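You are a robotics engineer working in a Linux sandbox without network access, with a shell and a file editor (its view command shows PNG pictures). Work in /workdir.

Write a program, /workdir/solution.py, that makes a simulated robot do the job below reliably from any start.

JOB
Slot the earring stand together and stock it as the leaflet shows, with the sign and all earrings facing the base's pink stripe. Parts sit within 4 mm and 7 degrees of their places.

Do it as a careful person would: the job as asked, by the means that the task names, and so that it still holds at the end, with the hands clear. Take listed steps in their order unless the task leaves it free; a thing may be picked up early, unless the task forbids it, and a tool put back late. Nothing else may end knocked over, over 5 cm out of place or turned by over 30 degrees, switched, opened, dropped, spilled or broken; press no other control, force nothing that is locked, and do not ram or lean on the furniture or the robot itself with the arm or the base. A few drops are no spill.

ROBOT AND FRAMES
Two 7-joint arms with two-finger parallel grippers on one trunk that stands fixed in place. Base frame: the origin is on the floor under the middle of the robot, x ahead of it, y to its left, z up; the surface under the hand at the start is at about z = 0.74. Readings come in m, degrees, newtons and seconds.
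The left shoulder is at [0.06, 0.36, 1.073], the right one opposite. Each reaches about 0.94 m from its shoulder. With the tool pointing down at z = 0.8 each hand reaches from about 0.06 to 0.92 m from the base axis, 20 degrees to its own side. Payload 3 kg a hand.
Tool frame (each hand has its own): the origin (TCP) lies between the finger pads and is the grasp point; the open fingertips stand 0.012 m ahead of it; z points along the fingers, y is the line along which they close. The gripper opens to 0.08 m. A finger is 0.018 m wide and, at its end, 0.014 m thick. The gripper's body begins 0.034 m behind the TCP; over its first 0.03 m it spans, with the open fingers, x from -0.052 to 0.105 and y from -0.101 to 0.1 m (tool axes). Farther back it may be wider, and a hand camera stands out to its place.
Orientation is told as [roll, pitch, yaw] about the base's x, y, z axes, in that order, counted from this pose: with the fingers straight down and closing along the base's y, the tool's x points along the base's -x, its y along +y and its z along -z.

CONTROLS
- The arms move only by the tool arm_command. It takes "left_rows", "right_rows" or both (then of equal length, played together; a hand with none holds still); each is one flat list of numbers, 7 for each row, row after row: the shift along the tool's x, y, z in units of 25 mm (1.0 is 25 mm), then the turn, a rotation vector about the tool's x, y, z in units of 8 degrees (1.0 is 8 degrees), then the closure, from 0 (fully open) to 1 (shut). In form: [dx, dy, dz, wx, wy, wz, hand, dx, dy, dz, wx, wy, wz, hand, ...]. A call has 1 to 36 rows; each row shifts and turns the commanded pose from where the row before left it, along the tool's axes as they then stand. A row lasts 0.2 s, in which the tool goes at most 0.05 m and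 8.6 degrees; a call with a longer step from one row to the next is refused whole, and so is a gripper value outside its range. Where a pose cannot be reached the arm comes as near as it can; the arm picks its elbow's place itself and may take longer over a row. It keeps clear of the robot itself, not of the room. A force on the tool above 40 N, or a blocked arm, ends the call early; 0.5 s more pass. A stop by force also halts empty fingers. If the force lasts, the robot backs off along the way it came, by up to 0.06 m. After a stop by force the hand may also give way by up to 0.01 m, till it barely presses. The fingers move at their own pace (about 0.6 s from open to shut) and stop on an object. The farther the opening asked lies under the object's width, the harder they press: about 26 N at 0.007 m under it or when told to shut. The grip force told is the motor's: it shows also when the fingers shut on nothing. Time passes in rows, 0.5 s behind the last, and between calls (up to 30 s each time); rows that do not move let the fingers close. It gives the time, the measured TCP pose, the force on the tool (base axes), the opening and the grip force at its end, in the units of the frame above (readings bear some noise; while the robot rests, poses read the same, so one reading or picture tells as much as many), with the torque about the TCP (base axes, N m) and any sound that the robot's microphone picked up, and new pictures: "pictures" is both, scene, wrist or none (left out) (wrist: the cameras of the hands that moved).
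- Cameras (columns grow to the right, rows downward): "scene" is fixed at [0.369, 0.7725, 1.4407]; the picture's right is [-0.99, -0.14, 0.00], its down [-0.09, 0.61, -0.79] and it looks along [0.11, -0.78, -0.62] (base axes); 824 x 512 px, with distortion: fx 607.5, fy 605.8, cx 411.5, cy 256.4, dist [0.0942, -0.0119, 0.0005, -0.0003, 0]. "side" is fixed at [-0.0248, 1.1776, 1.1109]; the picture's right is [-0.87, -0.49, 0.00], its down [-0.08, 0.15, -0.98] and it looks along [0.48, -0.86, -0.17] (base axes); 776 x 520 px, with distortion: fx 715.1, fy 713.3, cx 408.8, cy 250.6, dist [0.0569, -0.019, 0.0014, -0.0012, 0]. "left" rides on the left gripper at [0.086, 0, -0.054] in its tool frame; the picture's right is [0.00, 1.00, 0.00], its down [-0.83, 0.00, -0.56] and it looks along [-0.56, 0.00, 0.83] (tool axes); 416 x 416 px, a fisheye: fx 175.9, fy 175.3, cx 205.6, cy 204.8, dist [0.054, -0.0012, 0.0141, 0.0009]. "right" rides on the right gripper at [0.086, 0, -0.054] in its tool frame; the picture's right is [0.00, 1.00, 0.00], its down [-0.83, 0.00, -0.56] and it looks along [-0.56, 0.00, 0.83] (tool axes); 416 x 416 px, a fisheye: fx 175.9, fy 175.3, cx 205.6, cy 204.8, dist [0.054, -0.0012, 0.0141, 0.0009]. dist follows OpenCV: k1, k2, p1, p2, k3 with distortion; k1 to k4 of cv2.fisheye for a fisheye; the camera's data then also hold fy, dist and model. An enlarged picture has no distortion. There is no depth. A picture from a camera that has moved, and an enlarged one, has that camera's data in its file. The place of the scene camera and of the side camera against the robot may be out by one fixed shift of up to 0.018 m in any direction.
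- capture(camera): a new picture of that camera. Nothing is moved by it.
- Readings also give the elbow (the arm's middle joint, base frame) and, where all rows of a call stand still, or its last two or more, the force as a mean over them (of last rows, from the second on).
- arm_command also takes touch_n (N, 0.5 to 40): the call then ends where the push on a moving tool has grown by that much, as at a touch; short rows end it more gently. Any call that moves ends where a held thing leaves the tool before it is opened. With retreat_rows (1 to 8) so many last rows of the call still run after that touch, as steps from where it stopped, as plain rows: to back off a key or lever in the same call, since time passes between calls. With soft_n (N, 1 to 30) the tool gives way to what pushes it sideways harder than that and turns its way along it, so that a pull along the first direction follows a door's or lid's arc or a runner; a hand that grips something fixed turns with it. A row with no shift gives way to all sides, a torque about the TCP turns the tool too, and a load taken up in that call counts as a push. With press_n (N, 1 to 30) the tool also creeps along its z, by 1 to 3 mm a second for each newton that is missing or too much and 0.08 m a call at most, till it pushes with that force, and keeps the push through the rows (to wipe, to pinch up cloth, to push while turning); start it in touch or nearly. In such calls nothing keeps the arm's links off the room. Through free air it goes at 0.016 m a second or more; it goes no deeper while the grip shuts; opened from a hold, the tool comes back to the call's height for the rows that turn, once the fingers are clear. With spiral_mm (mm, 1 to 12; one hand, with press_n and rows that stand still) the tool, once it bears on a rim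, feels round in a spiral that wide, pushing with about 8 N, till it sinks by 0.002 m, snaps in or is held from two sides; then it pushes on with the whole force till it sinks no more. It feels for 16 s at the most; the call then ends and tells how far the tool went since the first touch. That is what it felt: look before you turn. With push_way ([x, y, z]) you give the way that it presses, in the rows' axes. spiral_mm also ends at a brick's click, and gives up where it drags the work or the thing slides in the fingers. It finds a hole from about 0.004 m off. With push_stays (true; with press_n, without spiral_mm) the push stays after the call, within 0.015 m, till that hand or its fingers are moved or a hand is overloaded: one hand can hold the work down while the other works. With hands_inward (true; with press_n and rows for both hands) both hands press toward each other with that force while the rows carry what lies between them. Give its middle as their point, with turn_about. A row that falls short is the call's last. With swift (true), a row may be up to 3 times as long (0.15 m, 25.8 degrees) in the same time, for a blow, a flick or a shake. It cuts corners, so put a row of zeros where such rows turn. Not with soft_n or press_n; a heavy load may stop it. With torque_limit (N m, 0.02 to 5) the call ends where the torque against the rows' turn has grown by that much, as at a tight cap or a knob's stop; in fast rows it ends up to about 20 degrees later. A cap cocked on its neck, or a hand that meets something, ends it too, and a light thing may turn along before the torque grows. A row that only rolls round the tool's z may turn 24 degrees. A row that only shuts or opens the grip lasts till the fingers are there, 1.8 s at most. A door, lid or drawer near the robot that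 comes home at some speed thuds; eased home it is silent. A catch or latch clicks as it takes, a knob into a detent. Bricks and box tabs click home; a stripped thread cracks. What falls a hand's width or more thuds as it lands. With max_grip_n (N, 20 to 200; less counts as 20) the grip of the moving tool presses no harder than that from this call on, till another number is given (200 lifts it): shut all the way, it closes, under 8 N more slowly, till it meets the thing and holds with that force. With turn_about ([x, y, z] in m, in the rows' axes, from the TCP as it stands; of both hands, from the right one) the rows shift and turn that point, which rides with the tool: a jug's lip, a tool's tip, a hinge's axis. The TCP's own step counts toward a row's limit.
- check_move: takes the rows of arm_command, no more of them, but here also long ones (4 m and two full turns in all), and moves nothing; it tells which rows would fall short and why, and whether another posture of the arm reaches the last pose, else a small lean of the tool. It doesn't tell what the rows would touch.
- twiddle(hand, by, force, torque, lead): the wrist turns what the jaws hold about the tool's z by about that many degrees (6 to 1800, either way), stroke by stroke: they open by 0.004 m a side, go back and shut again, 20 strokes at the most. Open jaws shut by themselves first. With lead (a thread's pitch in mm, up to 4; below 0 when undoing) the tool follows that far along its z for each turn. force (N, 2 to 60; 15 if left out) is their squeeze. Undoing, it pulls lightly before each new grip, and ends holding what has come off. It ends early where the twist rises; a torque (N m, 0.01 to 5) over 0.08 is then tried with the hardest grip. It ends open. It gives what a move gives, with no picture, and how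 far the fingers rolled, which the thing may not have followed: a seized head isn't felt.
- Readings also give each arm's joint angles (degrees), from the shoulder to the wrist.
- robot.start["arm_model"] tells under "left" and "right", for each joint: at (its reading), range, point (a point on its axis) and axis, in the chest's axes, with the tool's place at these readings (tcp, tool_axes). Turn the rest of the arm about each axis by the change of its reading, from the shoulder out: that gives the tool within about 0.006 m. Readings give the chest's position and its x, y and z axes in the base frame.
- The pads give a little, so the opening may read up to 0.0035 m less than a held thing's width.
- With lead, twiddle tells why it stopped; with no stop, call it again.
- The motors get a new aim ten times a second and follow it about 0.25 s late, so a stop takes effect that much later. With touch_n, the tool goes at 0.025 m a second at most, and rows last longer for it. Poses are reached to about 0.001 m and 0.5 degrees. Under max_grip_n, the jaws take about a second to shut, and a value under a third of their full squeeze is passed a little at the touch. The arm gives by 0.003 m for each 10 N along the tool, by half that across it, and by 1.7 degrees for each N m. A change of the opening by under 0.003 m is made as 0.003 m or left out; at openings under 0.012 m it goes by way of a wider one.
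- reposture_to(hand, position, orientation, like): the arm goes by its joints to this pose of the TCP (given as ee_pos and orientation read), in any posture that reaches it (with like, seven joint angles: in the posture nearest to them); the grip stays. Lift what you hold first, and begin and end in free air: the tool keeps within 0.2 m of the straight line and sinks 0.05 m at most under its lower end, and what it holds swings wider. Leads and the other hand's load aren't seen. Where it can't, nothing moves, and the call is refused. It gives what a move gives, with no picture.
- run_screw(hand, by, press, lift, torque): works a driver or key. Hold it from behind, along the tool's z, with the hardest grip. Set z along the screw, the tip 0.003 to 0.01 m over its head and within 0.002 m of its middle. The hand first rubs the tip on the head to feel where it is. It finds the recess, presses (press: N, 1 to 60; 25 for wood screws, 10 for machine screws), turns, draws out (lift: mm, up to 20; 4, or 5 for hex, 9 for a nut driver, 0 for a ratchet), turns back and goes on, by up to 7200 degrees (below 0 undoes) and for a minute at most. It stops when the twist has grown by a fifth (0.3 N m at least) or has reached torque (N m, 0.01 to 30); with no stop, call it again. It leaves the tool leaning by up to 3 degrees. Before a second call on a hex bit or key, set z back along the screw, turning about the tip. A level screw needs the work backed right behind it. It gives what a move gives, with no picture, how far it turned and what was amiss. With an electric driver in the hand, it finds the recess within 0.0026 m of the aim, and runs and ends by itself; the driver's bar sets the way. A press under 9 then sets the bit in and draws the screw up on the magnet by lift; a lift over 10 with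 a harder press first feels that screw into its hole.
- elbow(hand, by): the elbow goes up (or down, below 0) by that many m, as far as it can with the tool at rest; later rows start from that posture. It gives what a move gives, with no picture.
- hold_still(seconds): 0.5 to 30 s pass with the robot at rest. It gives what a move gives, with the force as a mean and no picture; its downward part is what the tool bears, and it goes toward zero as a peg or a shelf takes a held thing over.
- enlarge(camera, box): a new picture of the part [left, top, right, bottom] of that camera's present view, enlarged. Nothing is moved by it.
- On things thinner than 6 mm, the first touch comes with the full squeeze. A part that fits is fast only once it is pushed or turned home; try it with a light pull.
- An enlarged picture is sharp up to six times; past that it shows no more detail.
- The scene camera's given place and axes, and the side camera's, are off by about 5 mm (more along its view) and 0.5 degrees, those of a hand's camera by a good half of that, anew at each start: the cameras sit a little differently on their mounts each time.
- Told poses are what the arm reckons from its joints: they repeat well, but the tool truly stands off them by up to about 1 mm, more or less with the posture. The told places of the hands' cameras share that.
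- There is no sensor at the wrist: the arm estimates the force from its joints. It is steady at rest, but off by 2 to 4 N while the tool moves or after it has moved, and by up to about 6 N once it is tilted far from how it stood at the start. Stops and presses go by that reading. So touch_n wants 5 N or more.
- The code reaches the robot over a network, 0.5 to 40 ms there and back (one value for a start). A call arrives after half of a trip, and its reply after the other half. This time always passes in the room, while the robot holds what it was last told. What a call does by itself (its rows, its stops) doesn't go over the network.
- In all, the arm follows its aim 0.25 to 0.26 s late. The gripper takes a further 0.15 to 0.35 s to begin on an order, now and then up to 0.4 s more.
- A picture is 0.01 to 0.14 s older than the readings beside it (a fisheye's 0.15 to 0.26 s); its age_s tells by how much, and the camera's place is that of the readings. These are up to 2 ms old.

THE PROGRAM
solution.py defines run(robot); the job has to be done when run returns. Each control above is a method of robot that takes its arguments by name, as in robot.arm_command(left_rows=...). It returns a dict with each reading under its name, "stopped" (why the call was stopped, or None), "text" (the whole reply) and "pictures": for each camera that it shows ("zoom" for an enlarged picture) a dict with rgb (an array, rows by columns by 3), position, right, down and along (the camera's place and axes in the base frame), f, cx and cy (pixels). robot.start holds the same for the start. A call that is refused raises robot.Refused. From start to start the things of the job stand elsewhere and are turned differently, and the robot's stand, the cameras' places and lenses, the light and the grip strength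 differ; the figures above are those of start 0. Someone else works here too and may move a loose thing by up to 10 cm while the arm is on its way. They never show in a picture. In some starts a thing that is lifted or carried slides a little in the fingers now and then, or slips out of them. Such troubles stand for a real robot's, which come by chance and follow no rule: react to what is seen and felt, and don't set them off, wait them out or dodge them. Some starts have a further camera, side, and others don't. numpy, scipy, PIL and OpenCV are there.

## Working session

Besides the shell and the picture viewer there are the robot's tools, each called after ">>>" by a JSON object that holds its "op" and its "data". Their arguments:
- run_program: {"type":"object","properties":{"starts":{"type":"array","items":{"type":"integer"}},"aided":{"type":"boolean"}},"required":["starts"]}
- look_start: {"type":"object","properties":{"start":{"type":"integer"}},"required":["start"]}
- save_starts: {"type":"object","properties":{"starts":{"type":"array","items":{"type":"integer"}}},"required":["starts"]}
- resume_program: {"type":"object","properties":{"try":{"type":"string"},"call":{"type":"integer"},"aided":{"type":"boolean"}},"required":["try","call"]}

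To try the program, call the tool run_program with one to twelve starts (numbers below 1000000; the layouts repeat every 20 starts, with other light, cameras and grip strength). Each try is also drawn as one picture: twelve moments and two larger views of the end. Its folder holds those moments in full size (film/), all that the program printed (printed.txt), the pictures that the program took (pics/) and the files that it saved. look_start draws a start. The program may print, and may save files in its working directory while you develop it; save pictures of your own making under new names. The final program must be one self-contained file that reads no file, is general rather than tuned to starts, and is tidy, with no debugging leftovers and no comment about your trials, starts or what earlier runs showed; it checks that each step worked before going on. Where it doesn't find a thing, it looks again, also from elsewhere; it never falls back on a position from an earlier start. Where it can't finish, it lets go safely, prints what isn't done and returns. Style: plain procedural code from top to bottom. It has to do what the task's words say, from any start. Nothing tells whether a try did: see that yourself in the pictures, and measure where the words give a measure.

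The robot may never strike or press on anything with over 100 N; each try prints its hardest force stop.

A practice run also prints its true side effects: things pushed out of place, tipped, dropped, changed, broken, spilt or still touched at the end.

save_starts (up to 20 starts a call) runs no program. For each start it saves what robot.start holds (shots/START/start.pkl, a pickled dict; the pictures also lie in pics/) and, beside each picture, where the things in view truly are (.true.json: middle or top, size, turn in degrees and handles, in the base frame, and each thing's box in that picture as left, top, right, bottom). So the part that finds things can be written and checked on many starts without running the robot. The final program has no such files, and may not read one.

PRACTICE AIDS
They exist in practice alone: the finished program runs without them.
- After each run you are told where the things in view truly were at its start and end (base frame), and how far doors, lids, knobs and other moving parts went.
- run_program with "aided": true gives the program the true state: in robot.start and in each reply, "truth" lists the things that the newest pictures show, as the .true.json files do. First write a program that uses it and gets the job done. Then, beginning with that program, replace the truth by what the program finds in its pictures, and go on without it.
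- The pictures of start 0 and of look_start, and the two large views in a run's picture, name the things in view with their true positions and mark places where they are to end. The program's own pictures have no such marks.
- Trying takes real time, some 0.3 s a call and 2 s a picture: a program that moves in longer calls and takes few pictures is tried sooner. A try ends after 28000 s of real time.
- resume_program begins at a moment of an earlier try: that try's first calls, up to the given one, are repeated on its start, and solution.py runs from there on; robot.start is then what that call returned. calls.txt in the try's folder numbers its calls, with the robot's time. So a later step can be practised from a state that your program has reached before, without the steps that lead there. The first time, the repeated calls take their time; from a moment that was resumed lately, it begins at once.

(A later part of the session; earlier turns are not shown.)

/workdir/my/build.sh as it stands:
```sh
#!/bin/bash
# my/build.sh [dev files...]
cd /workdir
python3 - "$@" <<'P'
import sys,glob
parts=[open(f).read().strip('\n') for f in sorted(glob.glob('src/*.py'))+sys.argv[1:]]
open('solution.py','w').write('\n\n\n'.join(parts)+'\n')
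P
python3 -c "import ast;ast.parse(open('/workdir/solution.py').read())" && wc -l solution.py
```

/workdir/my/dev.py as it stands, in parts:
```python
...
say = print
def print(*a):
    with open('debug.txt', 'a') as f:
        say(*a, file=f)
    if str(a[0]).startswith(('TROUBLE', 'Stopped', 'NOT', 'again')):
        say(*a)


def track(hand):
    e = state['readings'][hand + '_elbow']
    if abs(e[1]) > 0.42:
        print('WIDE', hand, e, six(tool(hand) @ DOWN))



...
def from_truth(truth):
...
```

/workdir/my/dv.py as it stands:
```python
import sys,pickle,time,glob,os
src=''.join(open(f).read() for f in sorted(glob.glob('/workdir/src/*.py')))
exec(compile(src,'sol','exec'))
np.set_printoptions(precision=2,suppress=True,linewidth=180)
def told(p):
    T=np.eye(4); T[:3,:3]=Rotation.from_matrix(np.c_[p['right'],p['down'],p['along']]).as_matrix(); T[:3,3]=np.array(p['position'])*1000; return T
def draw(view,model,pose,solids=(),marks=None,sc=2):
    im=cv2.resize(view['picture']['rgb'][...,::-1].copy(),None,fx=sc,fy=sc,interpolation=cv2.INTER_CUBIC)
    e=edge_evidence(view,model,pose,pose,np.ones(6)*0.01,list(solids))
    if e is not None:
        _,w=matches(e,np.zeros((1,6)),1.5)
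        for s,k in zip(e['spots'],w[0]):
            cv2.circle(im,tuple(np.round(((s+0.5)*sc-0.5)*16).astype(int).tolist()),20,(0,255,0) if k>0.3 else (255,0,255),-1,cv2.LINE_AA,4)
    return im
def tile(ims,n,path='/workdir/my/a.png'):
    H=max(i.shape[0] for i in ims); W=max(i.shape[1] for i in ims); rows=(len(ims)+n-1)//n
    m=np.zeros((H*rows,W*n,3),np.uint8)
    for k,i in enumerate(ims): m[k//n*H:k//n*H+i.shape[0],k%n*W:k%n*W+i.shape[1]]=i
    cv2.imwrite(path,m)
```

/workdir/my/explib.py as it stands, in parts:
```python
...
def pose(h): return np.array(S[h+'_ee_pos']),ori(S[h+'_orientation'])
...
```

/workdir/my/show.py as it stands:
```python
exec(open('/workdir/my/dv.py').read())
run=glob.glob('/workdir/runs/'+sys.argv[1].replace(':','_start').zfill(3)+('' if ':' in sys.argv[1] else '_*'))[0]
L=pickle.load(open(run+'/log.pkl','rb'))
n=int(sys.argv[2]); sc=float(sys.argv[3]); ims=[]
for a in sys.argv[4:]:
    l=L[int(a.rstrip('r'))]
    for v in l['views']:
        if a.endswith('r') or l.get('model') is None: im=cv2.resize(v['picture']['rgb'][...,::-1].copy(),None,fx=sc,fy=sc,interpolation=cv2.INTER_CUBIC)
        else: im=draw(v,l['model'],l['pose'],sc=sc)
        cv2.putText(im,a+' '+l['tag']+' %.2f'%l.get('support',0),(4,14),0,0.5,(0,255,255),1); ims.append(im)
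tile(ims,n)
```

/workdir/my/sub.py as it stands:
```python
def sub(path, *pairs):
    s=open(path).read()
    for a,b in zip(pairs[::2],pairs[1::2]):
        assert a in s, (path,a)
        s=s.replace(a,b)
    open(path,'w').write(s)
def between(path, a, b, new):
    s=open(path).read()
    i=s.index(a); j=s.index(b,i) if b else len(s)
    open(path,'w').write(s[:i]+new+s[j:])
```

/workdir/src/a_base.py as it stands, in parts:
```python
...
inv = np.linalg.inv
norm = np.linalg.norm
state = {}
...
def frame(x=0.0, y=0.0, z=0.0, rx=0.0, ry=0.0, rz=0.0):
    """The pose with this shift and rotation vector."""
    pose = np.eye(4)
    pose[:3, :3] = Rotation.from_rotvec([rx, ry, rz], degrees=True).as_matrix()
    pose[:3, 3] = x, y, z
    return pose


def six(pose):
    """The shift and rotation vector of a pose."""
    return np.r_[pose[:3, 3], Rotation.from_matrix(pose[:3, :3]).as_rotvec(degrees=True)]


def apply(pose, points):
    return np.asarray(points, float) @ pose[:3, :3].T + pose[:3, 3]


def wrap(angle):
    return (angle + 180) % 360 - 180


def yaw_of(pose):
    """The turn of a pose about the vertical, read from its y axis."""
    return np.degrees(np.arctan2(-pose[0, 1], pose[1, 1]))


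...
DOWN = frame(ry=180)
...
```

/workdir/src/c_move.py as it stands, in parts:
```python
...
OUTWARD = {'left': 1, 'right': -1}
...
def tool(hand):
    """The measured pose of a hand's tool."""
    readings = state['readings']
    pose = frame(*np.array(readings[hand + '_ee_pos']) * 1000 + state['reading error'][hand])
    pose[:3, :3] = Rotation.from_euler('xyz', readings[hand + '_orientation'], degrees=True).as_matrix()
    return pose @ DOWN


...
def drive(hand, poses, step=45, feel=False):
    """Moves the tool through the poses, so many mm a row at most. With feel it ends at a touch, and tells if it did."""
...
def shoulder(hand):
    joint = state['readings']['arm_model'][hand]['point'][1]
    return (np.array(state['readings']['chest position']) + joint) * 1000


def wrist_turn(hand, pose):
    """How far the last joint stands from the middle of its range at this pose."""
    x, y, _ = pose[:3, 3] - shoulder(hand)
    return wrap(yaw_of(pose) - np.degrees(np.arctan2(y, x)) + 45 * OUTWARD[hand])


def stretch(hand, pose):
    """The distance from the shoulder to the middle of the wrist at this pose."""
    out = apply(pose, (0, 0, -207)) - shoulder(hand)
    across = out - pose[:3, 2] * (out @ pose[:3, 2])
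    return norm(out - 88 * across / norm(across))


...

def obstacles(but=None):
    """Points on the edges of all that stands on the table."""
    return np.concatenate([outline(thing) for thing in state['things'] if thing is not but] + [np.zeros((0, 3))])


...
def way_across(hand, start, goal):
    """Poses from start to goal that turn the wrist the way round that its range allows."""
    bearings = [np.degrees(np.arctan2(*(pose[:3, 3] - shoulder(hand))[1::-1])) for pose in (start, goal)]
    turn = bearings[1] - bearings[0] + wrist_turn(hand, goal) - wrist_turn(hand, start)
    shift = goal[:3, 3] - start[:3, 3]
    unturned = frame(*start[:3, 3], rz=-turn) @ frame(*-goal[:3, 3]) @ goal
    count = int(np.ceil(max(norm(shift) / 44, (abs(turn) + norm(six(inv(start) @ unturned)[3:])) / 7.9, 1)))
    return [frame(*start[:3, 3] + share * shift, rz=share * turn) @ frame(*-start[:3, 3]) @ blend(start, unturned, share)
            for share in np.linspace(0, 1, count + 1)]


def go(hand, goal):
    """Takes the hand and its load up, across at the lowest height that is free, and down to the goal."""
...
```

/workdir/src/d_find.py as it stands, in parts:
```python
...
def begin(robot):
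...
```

```bash
cd /workdir; grep -v "^ *[0-9]* \(own\|stand\|rail \)" runs/017_start68/debug.txt | cut -c1-190 | sed -n 20,150p
```

```text
  14 rail? 0.97 0.84 [385.17 208.34 765.22 -96.17]
  15 rail? 0.97 0.83 [385.18 208.42 764.94 -96.17]
  16 rail? 1.00 0.8 [439.96 202.06 765.45 -96.18]
  17 rail? 1.00 0.8 [440.   202.07 765.57 -96.21]
  18 rail? 0.79 0.7 [330.54 216.26 763.31 -96.17]
  19 rail? 0.79 0.68 [330.81 216.68 761.65 -96.15]
  20 rail? 0.35 0.43 [428.05 204.76 766.63 -96.47]
  21 rail? 0.42 0.32 [371.13 209.63 769.25 -87.44]
  22 rail? 0.39 0.33 [354.41 191.84 769.28 -96.19]
  23 rail? 0.35 0.35 [412.86 216.51 766.96 -96.17]
  24 refine 0.82 [-0.34  0.45  0.75  0.04 -0.    0.39]
PLAN right side 0.5 [  0.  72. 152.   0.  -0.  90.] 85.7
  25 take 0.73 [-0.82  0.1  -0.52  0.05 -0.43  0.29]
gap 5.8999999999999995 [ 0.4   0.14  0.01 -0.1   0.2  -0.04] [0.3, 0.6, 0.8]
   settle 4 [ 0.05 -0.2  -0.86 -0.14  0.18 -0.18] [-0.53  0.    1.09] [9.8, 18.0, 28.7, 120.2, -11.5, 44.8, 51.9] [1.2, 1.9, 1.0]
   settle 5 [ 0.27 -0.02  0.24  0.26 -0.22  0.32] [ 0.28 -0.35 -0.51] [10.3, 18.0, 28.4, 120.3, -12.2, 44.7, 53.0] [1.1, 1.6, -0.3]
settled [ 0.32  0.31 13.99  0.22 -0.26 -0.31]
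STOP right stopped in row 4 (right hand): the force on the tool changed by as much as was asked; the  [516.13  -4.64 923.13  -0.19   0.11  -6.8 ] 108.9 5.8999999999999995
down True [-0.26  0.75 11.06  0.32 -0.16 -0.31] [0.6, 0.0, 0.2] 108.9
MISS
settled [-0.23 -0.03 14.26 -0.05  0.12  0.14]
down False [-0.38  0.35  0.36 -0.05  0.12  0.14] [-0.3, 0.6, 0.0] 114.1
  31 after 0.79 [-0.    0.11 -1.03  0.12 -0.56 -0.07]
SAVE state14 117.8
PLAN right side 0.46 [  0.  72. 152.   0.  -0.  90.] 117.8
  32 take 0.76 [-0.79  0.69 -0.65  0.07 -0.46  0.25]
gap 5.8999999999999995 [ 0.24 -0.04  0.26  0.1  -0.1  -0.08] [0.5, 0.9, 0.4]
   settle 4 [-0.16 -0.09  0.34  0.48 -0.2  -0.1 ] [ 0.52 -1.54 -0.59] [-2.4, 1.5, 25.5, 141.3, -1.8, 37.7, 30.7] [1.2, 1.3, -0.9]
   settle 5 [ 0.34 -0.14 -0.06 -0.22 -0.2  -0.2 ] [ 0.21  0.17 -0.19] [-2.4, 1.2, 25.4, 141.6, -0.6, 37.3, 29.7] [2.0, 0.0, -0.8]
settled [-0.17  0.2  14.31  0.2   0.22  0.2 ]
down False [-0.65  0.45  0.71  0.2   0.22  0.1 ] [0.7, 0.3, 1.4] 143.2
  36 after 0.84 [ 0.17  0.19  0.16  0.02 -0.17 -0.47]
SAVE state13 146.5
PLAN left rail 0.45 [ 0.   0.   0.5  0.  -0.   0. ] 146.5
  37 take 0.77 [ 0.07 -0.97  3.95 -5.71  0.03  0.03]
gap 25.4 [ 0.41  0.22  0.13 -0.3  -0.2  -0.24] [1.8, 0.2, 1.7]
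settled [ 0.14 -0.04 14.89  0.03  0.16 -0.31]
down False [-0.41  0.08  0.99  0.03 -0.04 -0.31] [1.3, -0.5, 0.3] 169.9
  41 after 0.93 [ 0.02  0.01  0.84  0.4   0.21 -0.25]
SAVE state12 173.4
PLAN left rail 0.49 [ 0.   0.   0.5  0.  -0.   0. ] 173.4
  42 take 0.85 [-0.73 -1.08  1.22  0.38  0.46  0.17]
STOP left stopped in row 10 (left hand): the force on the tool changed by as much as was asked; the  [437.95 203.43 770.69   4.79  -4.63 -95.63] 182.0 35.4
TROUBLE the fingers met something
SAVE trouble43 182.0
  43 recognise 0.72 [435.92 -81.39 757.35 -96.76]
  44 refine 0.75 [-0.41  0.17 -2.43  0.01 -0.05 -0.03]
  45 rail? 1.00 0.8 [440.28 202.06 765.22 -96.16]
  46 rail? 1.00 0.8 [440.3  202.11 765.28 -96.15]
  47 rail? 1.00 0.68 [440.89 201.64 763.73 -96.48]
  48 rail? 1.00 0.6 [438.19 201.8  769.92 -94.89]
  49 rail? 0.79 0.69 [331.29 217.88 759.3  -96.15]
  50 rail? 0.78 0.68 [330.51 213.51 766.43 -96.17]
  51 rail? 0.80 0.32 [330.61 199.97 755.23 -98.21]
  52 rail? 0.51 0.43 [313.21 193.83 760.92 -96.07]
  53 rail? 0.49 0.41 [314.71 203.96 760.67 -96.35]
  54 rail? 0.43 0.31 [320.23 209.49 769.4  -89.99]
PLAN left rail 0.49 [ 0.   0.   0.5  0.  -0.   0. ] 191.1
  55 take 0.81 [-0.24 -1.88  4.03 -5.42  0.07 -0.02]
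gap 25.4 [ 0.02  0.2  -0.26 -0.1   0.2   0.11] [-0.5, -0.2, -0.4]
settled [-0.24  0.04 14.14 -0.06  0.09  0.22]
down False [-0.48  0.22  1.24  0.04 -0.41  0.22] [1.6, 3.0, 2.9] 218.6
  59 after 0.92 [0.18 0.28 1.03 0.25 0.27 0.15]
SAVE state11 221.9
TROUBLE no rail can be gripped
SAVE trouble60 221.9
  60 recognise 0.73 [435.88 -81.29 757.51 -96.66]
  61 refine 0.72 [-0.42  0.34 -2.34 -0.09 -0.09 -0.02]
  62 rail? 1.00 0.67 [330.36 218.18 758.83 -95.91]
  63 rail? 1.00 0.65 [331.42 218.14 759.18 -96.2 ]
  64 rail? 0.63 0.37 [313.42 195.51 755.55 -96.81]
  65 rail? 0.62 0.37 [313.92 195.15 755.6  -96.21]
  66 rail? 0.59 0.38 [314.71 204.54 760.45 -96.52]
  67 rail? 0.73 0.29 [335.81 208.15 768.79 -87.97]
  68 rail? 0.60 0.32 [ 338.23  213.17  769.18 -102.53]
  69 rail? 0.69 0.28 [ 325.45  219.01  755.17 -105.17]
  70 rail? 0.53 0.32 [320.29 209.64 769.4  -89.92]
  71 rail? 0.62 0.16 [329.63 201.12 768.9  -80.39]
TROUBLE no rail can be gripped
SAVE trouble72 235.0
  72 recognise 0.74 [435.85 -81.58 757.5  -96.62]
  73 refine 0.74 [-0.52  0.25 -2.21 -0.18 -0.11 -0.02]
  74 rail? 0.99 0.7 [330.67 216.11 763.08 -96.15]
  75 rail? 1.00 0.69 [330.89 216.57 761.39 -96.15]
  76 rail? 0.96 0.37 [331.74 208.35 769.2  -99.13]
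  77 rail? 0.64 0.37 [312.35 182.44 768.86 -96.45]
  78 rail? 0.33 0.64 [503.74 201.17 754.89 -97.27]
  79 rail? 0.61 0.33 [340.25 214.99 762.77 -89.51]
  80 rail? 0.73 0.26 [ 312.09  200.87  763.04 -110.21]
  81 rail? 0.63 0.26 [ 331.87  215.17  763.2  -109.8 ]
  82 rail? 0.52 0.3 [320.16 214.85 769.19 -89.92]
  83 rail? 0.56 0.19 [328.91 214.71 768.92 -81.01]
PLAN left rail 7.38 [-25.     0.     7.62   0.    24.     0.  ] 246.9
  84 take 0.86 [ 1.75 -2.01  3.93 -2.55  1.4  -0.24]
gap 25.7 [-0.3   0.37  0.66  0.15  0.07  0.02] [-0.4, 1.0, 4.1]
   settle 4 [ 0.01  0.2  -0.28  0.02 -0.15  0.02] [ 0.17 -0.15  0.33] [39.6, 31.2, 12.0, 101.8, -25.9, 68.3, -31.9] [3.2, 0.7, 0.9]
settled [ 0.16  0.17 14.83 -0.03 -0.15 -0.01]
down False [-0.43 -0.17  0.13 -0.12 -0.15  0.03] [1.0, 1.7, 0.8] 279.1
  88 after 0.95 [-0.45 -0.11  2.19 -0.   -0.38  0.1 ]
SAVE state10 282.6
PLAN left sign 0.55 [ 0.  0. 44.  0. -0.  0.] 282.6
  89 take 0.54 [ 0.73 -0.75 -0.07  0.25  0.    0.08]
gap 4.1000000000000005 [-0.03  0.32  0.32  0.2  -0.3   0.06] [0.1, -1.7, 1.6]
settled [ 0.17 -0.12 32.41 -0.1  -0.25 -0.29]
STOP left stopped in row 12 (left hand): the force on the tool changed by as much as was asked; the  [507.68 -89.69 956.26   0.16  -0.01 -97.1 ] 306.0 4.1000000000000005
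down True [ 1.12  0.33  9.31  0.21  0.55 -0.39] [0.6, -1.5, -0.3] 306.0
  93 after 0.53 [ 1.6  -0.25  1.02  0.21  0.96 -0.87]
SAVE state9 309.4
PLAN right card 0.42 [  0.   0.  55.   0.  -0. 180.] 309.4
  94 take 0.74 [-1.25 -0.82 -0.13 -1.97 -0.07  0.55]
gap 1.4 [-0.09 -0.33 -0.44  0.1  -0.1  -0.28] [0.8, 0.1, 0.1]
lean 13.0 settled [-0.04 -0.24  0.05  0.15  0.04  0.05] [1.6, 0.4, 0.3]
STOP right stopped in row 4 (right hand): the force on the tool changed by as much as was asked; the  [464.09 -83.3  920.76 -10.61  -9.63  83.2 ] 337.5 1.4
down True 3.1 [-0.52  1.62  4.65  0.25  0.36  0.08] [-1.0, 0.5, 2.2] 337.5
MISS
   settle 4 [ 0.55 -0.34 -0.1   0.08 -0.04 -0.07] [ 0.32 -0.54  0.19] [30.0, 1.4, 4.7, 144.9, -20.5, 25.5, -31.0] [0.8, -0.1, 0.2]
   settle 5 [-0.17 -0.44  0.02  0.08 -0.04 -0.07] [0.52 0.16 0.09] [30.0, 1.5, 4.7, 144.8, -20.5, 25.5, -30.9] [0.7, 1.3, 0.7]
   settle 6 [-0.3   0.21  0.07 -0.12  0.26  0.37] [-0.3   0.09 -0.15] [30.0, 1.5, 4.9, 144.6, -20.6, 26.0, -30.4] [0.2, 1.2, 3.5]
lean 13.0 settled [-0.05 -0.3   0.07 -0.12 -0.26 -0.37] [0.2, 1.2, 3.5]
STOP right stopped in row 4 (right hand): the force on the tool changed by as much as was asked; the  [463.97 -83.36 920.74 -10.55  -9.35  82.72] 349.1 1.4
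down True 3.1 [-0.22  1.66  4.94  0.08  0.15 -0.36] [0.1, 0.3, 1.3] 349.1
MISS
lean 13.0 settled [-0.06  0.1  -0.02  0.01  0.06  0.28] [1.6, -0.6, 1.9]
STOP right stopped in row 5 (right hand): the force on the tool changed by as much as was asked; the  [464.67 -83.8  921.27 -10.54  -9.55  83.1 ] 355.5 1.4
down True 3.1 [-0.34  1.73  5.34  0.21  0.33  0.11] [1.6, -0.1, 0.7] 355.5
MISS
lean 13.0 settled [-0.34  0.22 -0.05 -0.29 -0.   -0.11] [1.4, 0.4, 3.5]
STOP right stopped in row 4 (right hand): the force on the tool changed by as much as was asked; the  [463.64 -82.89 921.03 -10.71  -9.34  82.73] 363.5 1.4
down True 3.1 [-0.88  1.65  5.19  0.21  0.07 -0.23] [2.0, 0.5, 2.3] 363.5
MISS
   settle 4 [ 0.02 -0.64  0.31 -0.21  0.37  0.19] [ 0.44 -0.43 -0.2 ] [29.3, 1.6, 5.6, 144.4, -20.5, 26.3, -30.4] [0.7, 0.0, 1.0]
```

```bash
cd /workdir; head -20 runs/017_start68/debug.txt | cut -c1-200; for s in 61 63 66 69 70 72 77; do echo == $s; grep -E "^K|refine|rail\? 1.00" runs/017_start$s/debug.txt | head -7| cut -c1-150; done; python3 my/show.py 017:68 3 1 14 42 93
```

```text
WIDE left [-0.1487, 0.4401, 1.3111] [ 370.6   229.5  1111.      0.14  -30.     -0.14]
  0 leaflet 0.88 [593.36 183.43 741.03 -94.14]
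WIDE left [-0.0671, 0.4331, 1.365] [ 356.53  230.82 1061.83   -0.3    -0.2    -0.  ]
  1 recognise 0.79 [433.9  -82.26 757.07 -96.5 ]
  2 recognise 0.66 [ 398.18 -332.91  757.09  -85.47]
  3 recognise 0.57 [492.71 196.35 745.11 -96.36]
  4 cal 0.7 [-2.3   0.72  0.16 -0.03 -0.04 -0.31]
  5 cal 0.89 [ 0.67  0.76  0.03 -0.13 -0.05 -0.04]
  6 cal 0.81 [-1.36 -0.07  0.06 -0.26 -0.08  0.04]
  7 cal 0.86 [ 1.29 -0.34  0.11 -0.1  -0.06 -0.  ]
K left [-1.63 -0.76 -0.05 -0.07  0.33 -0.23 -0.63 -0.16  0.    0.36] 0.22506098314288203 0.5753664473691774
  8 cal 0.95 [ 0.79  1.08 -1.68  0.   -0.3   0.24]
  9 cal 0.86 [ 0.74 -0.56 -1.4  -0.15 -0.41  0.05]
  10 cal 0.92 [ 0.06 -0.45 -1.02 -0.34 -0.26 -0.04]
  11 cal 0.94 [-1.53  1.01 -0.94  0.09 -0.21 -0.04]
K right [ 1.47 -0.8  -1.02 -0.38 -0.17  0.25  0.6  -0.89  0.01 -0.26] 0.1411069454272713 0.38602530894182635
  12 refine 0.58 [-0.75  1.03 -0.62 -0.05 -0.31 -0.36]
[-0.28 -0.08 -0.31  0.05  0.28  0.88]
  13 refine 0.59 [-0.83  1.21 -1.47 -0.07  0.04  0.25]
  14 rail? 0.97 0.84 [385.17 208.34 765.22 -96.17]
== 61
K left [-1.33 -0.77  4.33 -0.07  0.04  0.09  0.73 -2.25 -0.   -0.02] 0.17586564334775368 0.47210146578318973
K right [-0.63  2.86  0.78  0.07 -0.37 -0.09 -3.27 -0.47 -0.   -0.12] 0.16120098832693136 0.4308660802742462
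  12 refine 0.56 [ 3.31  1.99 -0.89 -0.17  0.04 -0.07]
  13 refine 0.71 [ 0.37  5.11  0.56  0.09  0.31 -0.1 ]
  14 rail? 1.00 0.88 [427.13 248.9  769.04 -98.1 ]
  15 rail? 1.00 0.87 [427.24 248.97 769.03 -98.12]
  17 rail? 1.00 0.79 [481.66 241.05 769.09 -98.12]
== 63
K left [-1.86  1.46 -3.46 -0.19  0.29 -0.22  0.66 -0.76  0.    0.33] 0.16552595776950363 0.4212521582135387
K right [-0.69  0.46 -5.35 -0.08 -0.11 -0.36 -2.8   0.19 -0.    0.27] 0.1732875673824647 0.5523731012084049
  12 refine 0.58 [ 1.98 -2.56  0.08  0.05  0.1   0.38]
  13 refine 0.73 [0.68 0.12 1.52 0.07 0.   0.47]
  14 rail? 1.00 0.86 [427.63 234.16 770.98 -84.64]
  15 rail? 1.00 0.83 [427.93 234.5  770.39 -84.71]
  24 refine 0.93 [ 0.5  -3.75  0.9   0.04  0.02  0.5 ]
== 66
K left [-1.86  0.22  3.92  0.18 -0.01 -0.33 -0.45 -2.78  0.04  0.29] 0.21346188384376297 0.5753006156599593
K right [ 1.8   1.13 -2.19  0.16  0.18 -0.01  2.02 -1.36  0.05  0.14] 0.22062271588858717 0.5030832075938286
  12 refine 0.62 [-2.77 -1.06  0.13 -0.32  0.17  0.06]
  13 refine 0.65 [ 3.37  0.04 -0.89  0.13 -0.04  0.28]
  18 rail? 1.00 0.54 [407.64 156.24 763.57 -85.09]
  24 refine 0.88 [3.49 0.34 1.24 0.06 0.07 0.9 ]
  73 refine 0.47 [-0.43  0.5  -0.66  0.12 -0.18  0.17]
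== 69
K left [-0.19 -1.08  0.4  -0.06  0.13 -0.16 -0.12  0.31 -0.    0.19] 0.18620735956242246 0.5604837799867597
K right [ 1.7   0.24 -1.88 -0.2  -0.4   0.11  0.22 -0.08 -0.   -0.28] 0.2144087665188987 0.5136066061348644
  12 refine 0.54 [ 0.53  0.6  -0.72 -0.31 -0.05 -0.32]
  13 refine 0.68 [-0.86  3.09 -0.09 -0.39  0.63  0.26]
  14 rail? 1.00 0.83 [448.45 231.23 768.04 -95.43]
  17 rail? 1.00 0.74 [448.57 231.19 767.77 -95.49]
  24 refine 0.87 [-0.6  -2.82  0.48  0.04  0.04  0.35]
== 70
K left [-0.53 -2.94  0.43 -0.21 -0.19  0.1  -1.74  0.16  0.01 -0.18] 0.15417634794975346 0.40009133889233955
K right [-1.6   3.43 -2.14 -0.12 -0.3  -0.02 -3.46  0.66 -0.01 -0.11] 0.1633779445922373 0.4286444094132324
  12 refine 0.57 [ 3.75  2.64 -1.05 -0.11  0.05 -0.08]
  13 refine 0.73 [ 3.05 -0.55  1.49  0.07  0.37  0.03]
  15 rail? 1.00 0.79 [ 435.03  333.36  771.42 -102.45]
  16 rail? 1.00 0.73 [ 488.86  322.23  769.92 -102.55]
  24 refine 0.92 [ 2.31  1.66  0.98  0.07  0.04 -0.06]
== 72
K left [-0.99  0.77 -3.68 -0.18 -0.04  0.24 -1.1  -0.18 -0.   -0.2 ] 0.15562204167831578 0.4010945739106075
K right [ 1.59 -0.24 -0.68 -0.09  0.35 -0.12  1.42 -2.41  0.01  0.3 ] 0.14705844335365068 0.41341290595174396
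  12 refine 0.5 [-4.69 -6.18 -1.69 -0.21 -0.06  0.69]
  13 refine 0.59 [ 1.88  1.43  0.73  0.36 -0.09 -0.31]
  16 rail? 1.00 0.63 [595.44 237.59 768.98 -96.91]
  17 rail? 1.00 0.61 [649.67 230.47 769.19 -96.7 ]
  18 rail? 1.00 0.61 [594.85 237.71 768.71 -97.01]
== 77
K left [-2.56  1.25 -0.91  0.08  0.07  0.34 -1.16 -1.74  0.01 -0.19] 0.19288975145999554 0.5025492507048103
K right [ 0.21  1.32 -8.24 -0.07  0.09 -0.26  2.85  1.42  0.    0.28] 0.14239693360947062 0.40450818163559704
  12 refine 0.66 [-1.67  0.21 -0.99  0.05  0.1  -0.06]
  13 refine 0.64 [ 2.56  0.85 -0.52  0.11  0.23 -0.2 ]
  14 rail? 1.00 0.78 [520.22 225.33 768.41 -93.6 ]
  15 rail? 1.00 0.74 [575.14 221.89 768.35 -93.58]
  16 rail? 1.00 0.73 [630.   218.25 768.34 -93.59]
```

View /workdir/my/a.png

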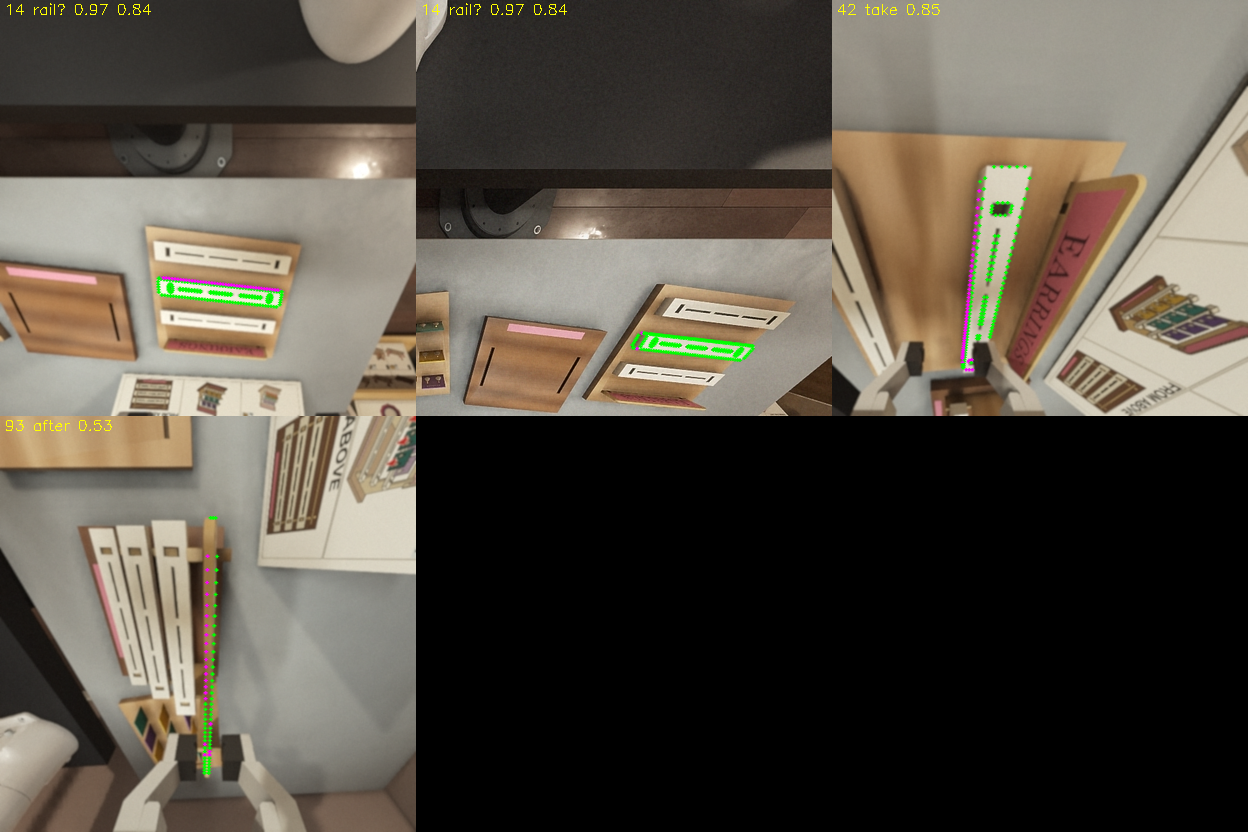

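```bash
cd /workdir; for r in 017_start61 017_start63 017_start69 016_start54 016_start51; do echo == $r; grep "WIDE right" runs/$r/debug.txt | awk -F, '$2<-0.452' | cut -c1-120 | head -8; done; grep -B3 "slipped" runs/01[2-7]*/debug.txt | grep STOP | cut -c1-260; head -30 runs/017_start61/calls.txt | cut -c1-200
```

```text
== 017_start61
WIDE right [-0.0731, -0.463, 1.3531] [ 365.65 -290.01 1060.57    0.1    -0.1    -0.1 ]
== 017_start63
WIDE right [-0.0711, -0.4699, 1.3511] [ 365.07 -290.17 1059.04    0.3     0.      0.1 ]
== 017_start69
WIDE right [0.057, -0.4549, 1.385] [ 337.63 -156.98  952.4    -7.28   -3.96   51.29]
WIDE right [-0.0151, -0.4799, 1.3669] [ 351.73 -223.18 1007.6    -3.84   -1.28   25.48]
WIDE right [-0.0749, -0.453, 1.355] [ 366.23 -289.88 1060.9     0.3     0.2    -0.2 ]
== 016_start54
WIDE right [-0.0751, -0.4652, 1.351] [ 409.33 -280.51 1081.26   10.96  -18.41   61.4 ]
WIDE right [-0.024, -0.482, 1.3641] [ 430.23 -276.81 1091.66   23.72  -23.15   87.77]
== 016_start51
WIDE right [-0.0548, -0.47, 1.3582] [ 408.85 -236.95 1081.93   11.05  -18.1    61.07]
WIDE right [-0.0071, -0.4719, 1.3721] [ 429.25 -214.15 1092.23   23.54  -23.83   88.03]
WIDE right [-0.006, -0.4659, 1.3751] [ 429.47 -210.3  1090.98   23.33  -23.59   88.17]
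runs/015_start33/debug.txt-STOP left stopped in row 5 (left hand): the held thing left the tool; the commanded pose is now the  [476.42 130.67 893.14  18.51 -18.17 -66.99] 210.4 0.0
runs/016_start51/debug.txt-STOP left stopped in row 6 (left hand): the held thing left the tool; the commanded pose is now the  [430.54 287.91 885.91   0.19   0.13 -58.5 ] 307.9 0.0
runs/016_start58/debug.txt-STOP right stopped in row 3 (right hand): the held thing left the tool; the commanded pose is now the [ 442.66 -180.78  949.54    0.48    1.01    2.1 ] 178.2 0.0
runs/017_start72/debug.txt-STOP left stopped in row 5 (left hand): the held thing left the tool; the commanded pose is now the  [ 702.87  224.77 1009.11  -10.22   -9.11  -97.09] 256.8 0.0
runs/017_start77/debug.txt-STOP left stopped in row 3 (left hand): the held thing left the tool; the commanded pose is now the  [575.97 222.18 904.52   0.76  -0.82 -94.  ] 157.2 0.0
1 1.3 s arm_command
2 2.0 s arm_command
3 3.8 s arm_command
4 4.8 s elbow
5 6.7 s arm_command
6 7.7 s hold_still
7 7.7 s enlarge
8 10.2 s arm_command
9 10.9 s arm_command
10 11.9 s hold_still
11 11.9 s enlarge
12 11.9 s enlarge
13 11.9 s enlarge
14 11.9 s enlarge
15 24.6 s arm_command
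16 26.1 s arm_command
17 27.4 s arm_command
18 28.5 s hold_still
19 28.5 s enlarge
20 29.9 s arm_command
21 30.9 s hold_still
22 30.9 s enlarge
23 32.5 s arm_command
24 33.9 s arm_command
25 34.9 s hold_still
26 34.9 s enlarge
27 36.5 s arm_command
28 38.0 s arm_command
29 39.3 s arm_command
30 41.0 s arm_command
```

```bash
cd /workdir; cat > my/p3.py <<'E'
exec(open('my/dv.py').read()); exec(open('my/dev.py').read()); print=say
import json
for s in range(20):
    st=pickle.load(open(f'shots/{s}/start.pkl','rb'))
    truth={}
    for f in glob.glob(f'shots/{s}/pics/*.true.json'):
        for t in json.load(open(f))['things']: truth[(t['name'],tuple(t['centre']))]=t
    th=from_truth(list(truth.values()))
    state.update({'readings':dict(st)})
    base=[t for t in th if t['kind']=='base'][0]
    cards=[t for t in th if t['kind']=='card']
    d=sorted((round(stretch('right',c['pose']@frame(0,0,55)@DOWN)),*np.round(c['pose'][:2,3]).astype(int).tolist()) for c in cards)
    rails=sorted((round(stretch('left',c['pose']@DOWN)),*np.round(c['pose'][:2,3]).astype(int).tolist()) for c in th if c['kind']=='rail')
    print(s,base['pose'][:2,3],round(yaw_of(base['pose'])),'cardyaw',round(yaw_of(cards[0]['pose'])),d[:3],d[-1],'rails',rails[0],rails[-1])
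E
python3 my/p3.py; grep -E "PLAN|gap|TROUBLE|STOP" runs/017_start66/debug.txt | cut -c1-170 | tail -22
```

```text
0 [489. -88.] -88 cardyaw -89 [(289, 429, -332), (290, 430, -387), (296, 428, -277)] (393, 528, -276) rails (288, 368, 175) (375, 477, 191)
1 [501. -47.] -96 cardyaw -85 [(280, 420, -345), (281, 415, -290), (290, 410, -236)] (387, 510, -226) rails (262, 374, 256) (365, 483, 241)
2 [402. -28.] -75 cardyaw -81 [(255, 389, -296), (258, 398, -350), (261, 380, -241)] (358, 479, -225) rails (242, 353, 261) (345, 464, 251)
3 [391.  -6.] 178 cardyaw -82 [(236, 369, -295), (237, 376, -350), (244, 361, -241)] (340, 460, -227) rails (225, 318, 225) (316, 428, 235)
4 [590. -49.] 168 cardyaw -90 [(438, 581, -335), (444, 581, -280), (454, 581, -225)] (551, 681, -225) rails (405, 523, 229) (511, 632, 215)
5 [632. -39.] -88 cardyaw -91 [(431, 574, -334), (438, 575, -279), (450, 576, -224)] (546, 676, -226) rails (386, 511, 262) (524, 651, 243)
6 [ 442. -106.] -91 cardyaw -93 [(227, 366, -375), (232, 363, -430), (232, 369, -320)] (329, 469, -325) rails (290, 350, 145) (370, 459, 163)
7 [415.   6.] -92 cardyaw -90 [(250, 381, -285), (266, 381, -230), (289, 381, -175)] (377, 481, -175) rails (216, 313, 245) (333, 461, 296)
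8 [435. -80.] -96 cardyaw -85 [(213, 350, -335), (217, 345, -280), (217, 354, -390)] (313, 454, -381) rails (239, 329, 214) (337, 439, 202)
9 [425. -32.] -97 cardyaw -87 [(245, 384, -336), (251, 381, -281), (266, 379, -226)] (359, 479, -222) rails (237, 340, 242) (337, 450, 231)
10 [499.  52.] -84 cardyaw -86 [(321, 445, -241), (337, 441, -186), (359, 437, -131)] (448, 536, -124) rails (254, 382, 347) (356, 489, 323)
11 [486.  58.] 96 cardyaw -94 [(345, 467, -230), (367, 470, -175), (390, 516, -234)] (481, 574, -127) rails (235, 360, 376) (366, 501, 369)
12 [646. -55.] -84 cardyaw -90 [(440, 583, -336), (445, 583, -281), (456, 583, -226)] (553, 683, -226) rails (418, 541, 245) (525, 650, 232)
13 [514. -80.] -4 cardyaw -90 [(389, 531, -385), (389, 531, -330), (396, 531, -275)] (493, 631, -275) rails (385, 471, 154) (509, 627, 208)
14 [532.  -6.] -93 cardyaw -86 [(368, 505, -292), (375, 501, -238), (389, 497, -183)] (484, 597, -176) rails (290, 421, 363) (398, 518, 239)
15 [415.  79.] 175 cardyaw -90 [(310, 431, -235), (330, 431, -180), (357, 431, -125)] (443, 531, -125) rails (247, 374, 335) (349, 483, 352)
16 [668. -83.] -92 cardyaw -85 [(516, 655, -281), (516, 660, -336), (521, 665, -390)] (620, 765, -381) rails (440, 573, 295) (568, 691, 213)
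17 [647. -53.] -90 cardyaw -87 [(464, 607, -337), (466, 604, -282), (473, 601, -228)] (571, 701, -222) rails (404, 521, 225) (509, 630, 218)
18 [367. -98.] -88 cardyaw -78 [(230, 361, -291), (233, 372, -345), (246, 383, -398)] (338, 480, -378) rails (264, 354, 202) (363, 463, 190)
19 [602. -33.] -168 cardyaw -72 [(423, 555, -254), (432, 572, -306), (446, 589, -359)] (541, 684, -328) rails (417, 542, 253) (533, 671, 323)
PLAN right side 0.5 [  0.  72. 152.   0.  -0.  90.] 84.8
gap 6.0 [-0.31  0.04 -0.17  0.2  -0.2   0.08] [-0.1, -0.4, 0.9]
PLAN right side 0.47 [  0.  72. 152.   0.  -0.  90.] 113.9
gap 6.0 [ 0.09  0.   -0.43 -0.   -0.1  -0.23] [-0.1, 0.3, 3.0]
PLAN left rail 0.49 [ 0.   0.   0.5  0.  -0.   0. ] 145.1
gap 25.3 [ 0.13 -0.32 -0.12 -0.1   0.2   0.28] [-2.0, -1.1, 0.6]
PLAN left rail 0.52 [ 0.   0.   0.5  0.  -0.   0. ] 175.7
gap 25.3 [-0.13  0.02 -0.71  0.13  0.25  0.07] [-0.2, 1.4, 0.7]
PLAN left rail 1.24 [ 0.  0.  5.  0. -0.  0.] 202.6
gap 25.3 [ 0.18 -0.24  0.04  0.1  -0.1   0.09] [-1.4, -0.5, 0.1]
PLAN left sign 0.57 [ 0.  0. 44.  0. -0.  0.] 227.0
gap 4.0 [ 0.06 -0.09  0.05 -0.1   0.2  -0.26] [-1.1, -0.3, -1.4]
PLAN right card 0.43 [  0.   0.  55.   0.  -0. 180.] 261.0
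gap 1.3 [ 0.22  0.07  0.16  0.1  -0.1   0.11] [-0.5, -0.4, 1.3]
PLAN right card 0.47 [  0.   0.  55.   0.  -0. 180.] 300.3
gap 1.3 [-0.03 -0.39  0.56 -0.1  -0.    0.2 ] [-1.1, 0.3, 1.0]
PLAN right card 1.89 [  0.     0.    53.96 -37.42   0.   176.07] 332.8
gap 2.0 [ 0.01 -0.26 -0.58  0.03 -0.2   0.16] [-1.8, -1.0, 0.6]
TROUBLE the stand is not where it was
TROUBLE the card cannot be reached
TROUBLE the card cannot be reached
TROUBLE the card cannot be reached
```

```bash
cd /workdir; cp -r src my/src_017; cat > my/ed1.py <<'E'
exec(open('my/sub.py').read())
between('src/c_move.py','def wrist_turn(hand, pose):','def obstacles(','''def posture(hand, pose):
    """With the elbow up: the distance from shoulder to wrist, and the roll, bend and turn of the wrist's three joints."""
    along, out = pose[:3, 2], apply(pose, (0, 0, -207)) - shoulder(hand)
    forearm = out
    for _ in range(4):
        hinge = unit(np.cross(forearm, along))
        wrist = out - 88 * np.cross(along, hinge)
        length, elbow = norm(wrist), unit(np.cross((0, 0, 1), wrist))
        drop = np.arccos(np.clip((length ** 2 + 393 ** 2 - 327 ** 2) / (2 * length * 393), -1, 1)) + np.radians(12)
        forearm = (np.cos(drop) * wrist + np.sin(drop) * np.cross(elbow, wrist)) / length
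    turn = wrap(45 * OUTWARD[hand] - angle_about(along, hinge, pose[:3, 1]))
    return length, angle_about(forearm, elbow, hinge), angle_about(hinge, forearm, along), turn


def strain(hand, pose):
    """Nothing for an easy pose, and 1 or more for one where the arm is all stretched, folded or twisted."""
    length, roll, bend, turn = posture(hand, pose)
    beyond = (length - 661) / 50, (222 - length) / 30, (abs(roll) - 110) / 40, (18 - bend) / 12, (abs(turn) - 115) / 40
    return (np.maximum(beyond, 0) ** 2).sum()


''')
sub('src/c_move.py','wrist_turn(hand, goal) - wrist_turn(hand, start)','posture(hand, goal)[3] - posture(hand, start)[3]')
sub('src/a_base.py','def yaw_of(pose):','''def unit(vector):
    return vector / norm(vector)


def angle_about(axis, first, second):
    return np.degrees(np.arctan2(np.cross(first, second) @ axis, first @ second))


def yaw_of(pose):''')
sub('my/dev.py','''    e = state['readings'][hand + '_elbow']
''','''    e = state['readings'][hand + '_elbow']
    with open('track.txt', 'a') as f:
        say(state['readings']['time'], hand, six(tool(hand) @ DOWN).round(1), e, state['readings'][hand + '_joint angles'], np.round(posture(hand, tool(hand))), file=f)
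''')
E
python3 my/ed1.py
cat > my/e5.py <<'E'
def rep(tag, hand, goal):
    print(tag, 'miss', six(inv(goal) @ tool(hand)), state['readings'][hand + '_joint angles'], np.round(posture(hand, goal)), state['readings'][hand + '_elbow'], state['readings']['time'])


def run(robot):
    begin(robot)
    h = 'right'
    drive('left', [frame(420, 330, 1070) @ DOWN])
    for yaw in (95, -85):
        go(h, frame(400, -335, 900, rz=yaw) @ DOWN)
        for x in (370, 350, 335, 320):
            for z in (850, 803, 821, 860):
                g = frame(x, -335, z, rz=yaw) @ DOWN
                drive(h, [g], step=20)
                rep('near %d %d %d' % (yaw, x, z), h, g)
            g = frame(420, -200, 900, rz=yaw) @ DOWN
            try:
                go(h, g)
            except Trouble as t:
                print('T', t)
            rep('  back', h, g)
    go(h, frame(420, -400, 1070) @ DOWN)
    for point in (90, 60, 120):
        for roll in (0, 90, 180, 270):
            g = frame(480, -30, 1050, rz=point) @ frame(ry=90) @ frame(rz=roll)
            print('strain', point, roll, strain(h, g), np.round(posture(h, g)))
            if strain(h, g) < 1.5:
                try:
                    go(h, g)
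                except Trouble as t:
                    print('T', t)
                rep('level %d %d' % (point, roll), h, g)
                g = frame(420, -300, 1070) @ DOWN
                try:
                    go(h, g)
                except Trouble as t:
                    print('T', t)
                rep('  back', h, g)
E
my/build.sh my/dev.py my/e5.py
```

```text
1268 solution.py
```

>>> {"op": "run_program", "data": {"starts": [16], "aided": true}}

```text
start 16: the program ran to its end; ended at 277 s after 177 calls; force stops 0; side effects: none; picture: runs/018_start16/film.png
truly, at the start (base frame, m): stand base middle [0.668, -0.083, 0.75], turned -92.0 degrees; stepped side middle [0.728, -0.437, 0.839], turned -85.0 degrees; stepped side middle [0.733, -0.486, 0.839], turned -85.0 degrees; teal display card middle [0.655, -0.281, 0.777], turned -85.0 degrees; purple display card middle [0.66, -0.336, 0.777], turned -85.0 degrees; yellow display card middle [0.665, -0.39, 0.777], turned -85.0 degrees; yellow display card middle [0.705, -0.276, 0.777], turned -85.0 degrees; teal display card middle [0.71, -0.331, 0.777], turned -85.0 degrees; purple display card middle [0.715, -0.386, 0.777], turned -85.0 degrees; purple display card middle [0.755, -0.271, 0.777], turned -85.0 degrees; yellow display card middle [0.76, -0.326, 0.777], turned -85.0 degrees; teal display card middle [0.765, -0.381, 0.777], turned -85.0 degrees; card rail middle [0.573, 0.295, 0.761], turned -99.0 degrees; card rail middle [0.639, 0.229, 0.761], turned -107.0 degrees; card rail middle [0.691, 0.213, 0.761], turned -107.0 degrees; header sign middle [0.744, 0.198, 0.77], turned -107.0 degrees
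truly, at the end (base frame, m): stand base middle [0.668, -0.083, 0.75], turned -92.0 degrees; stepped side middle [0.728, -0.437, 0.839], turned -85.0 degrees; stepped side middle [0.733, -0.486, 0.839], turned -85.0 degrees; teal display card middle [0.655, -0.281, 0.777], turned -85.0 degrees; purple display card middle [0.66, -0.336, 0.777], turned -85.0 degrees; yellow display card middle [0.665, -0.39, 0.777], turned -85.0 degrees; yellow display card middle [0.705, -0.276, 0.777], turned -85.0 degrees; teal display card middle [0.71, -0.331, 0.777], turned -85.0 degrees; purple display card middle [0.715, -0.386, 0.777], turned -85.0 degrees; purple display card middle [0.755, -0.271, 0.777], turned -85.0 degrees; yellow display card middle [0.76, -0.326, 0.777], turned -85.0 degrees; teal display card middle [0.765, -0.381, 0.777], turned -85.0 degrees; card rail middle [0.573, 0.295, 0.761], turned -99.0 degrees; card rail middle [0.639, 0.229, 0.761], turned -107.0 degrees; card rail middle [0.691, 0.213, 0.761], turned -107.0 degrees; header sign middle [0.744, 0.198, 0.77], turned -107.0 degrees
```

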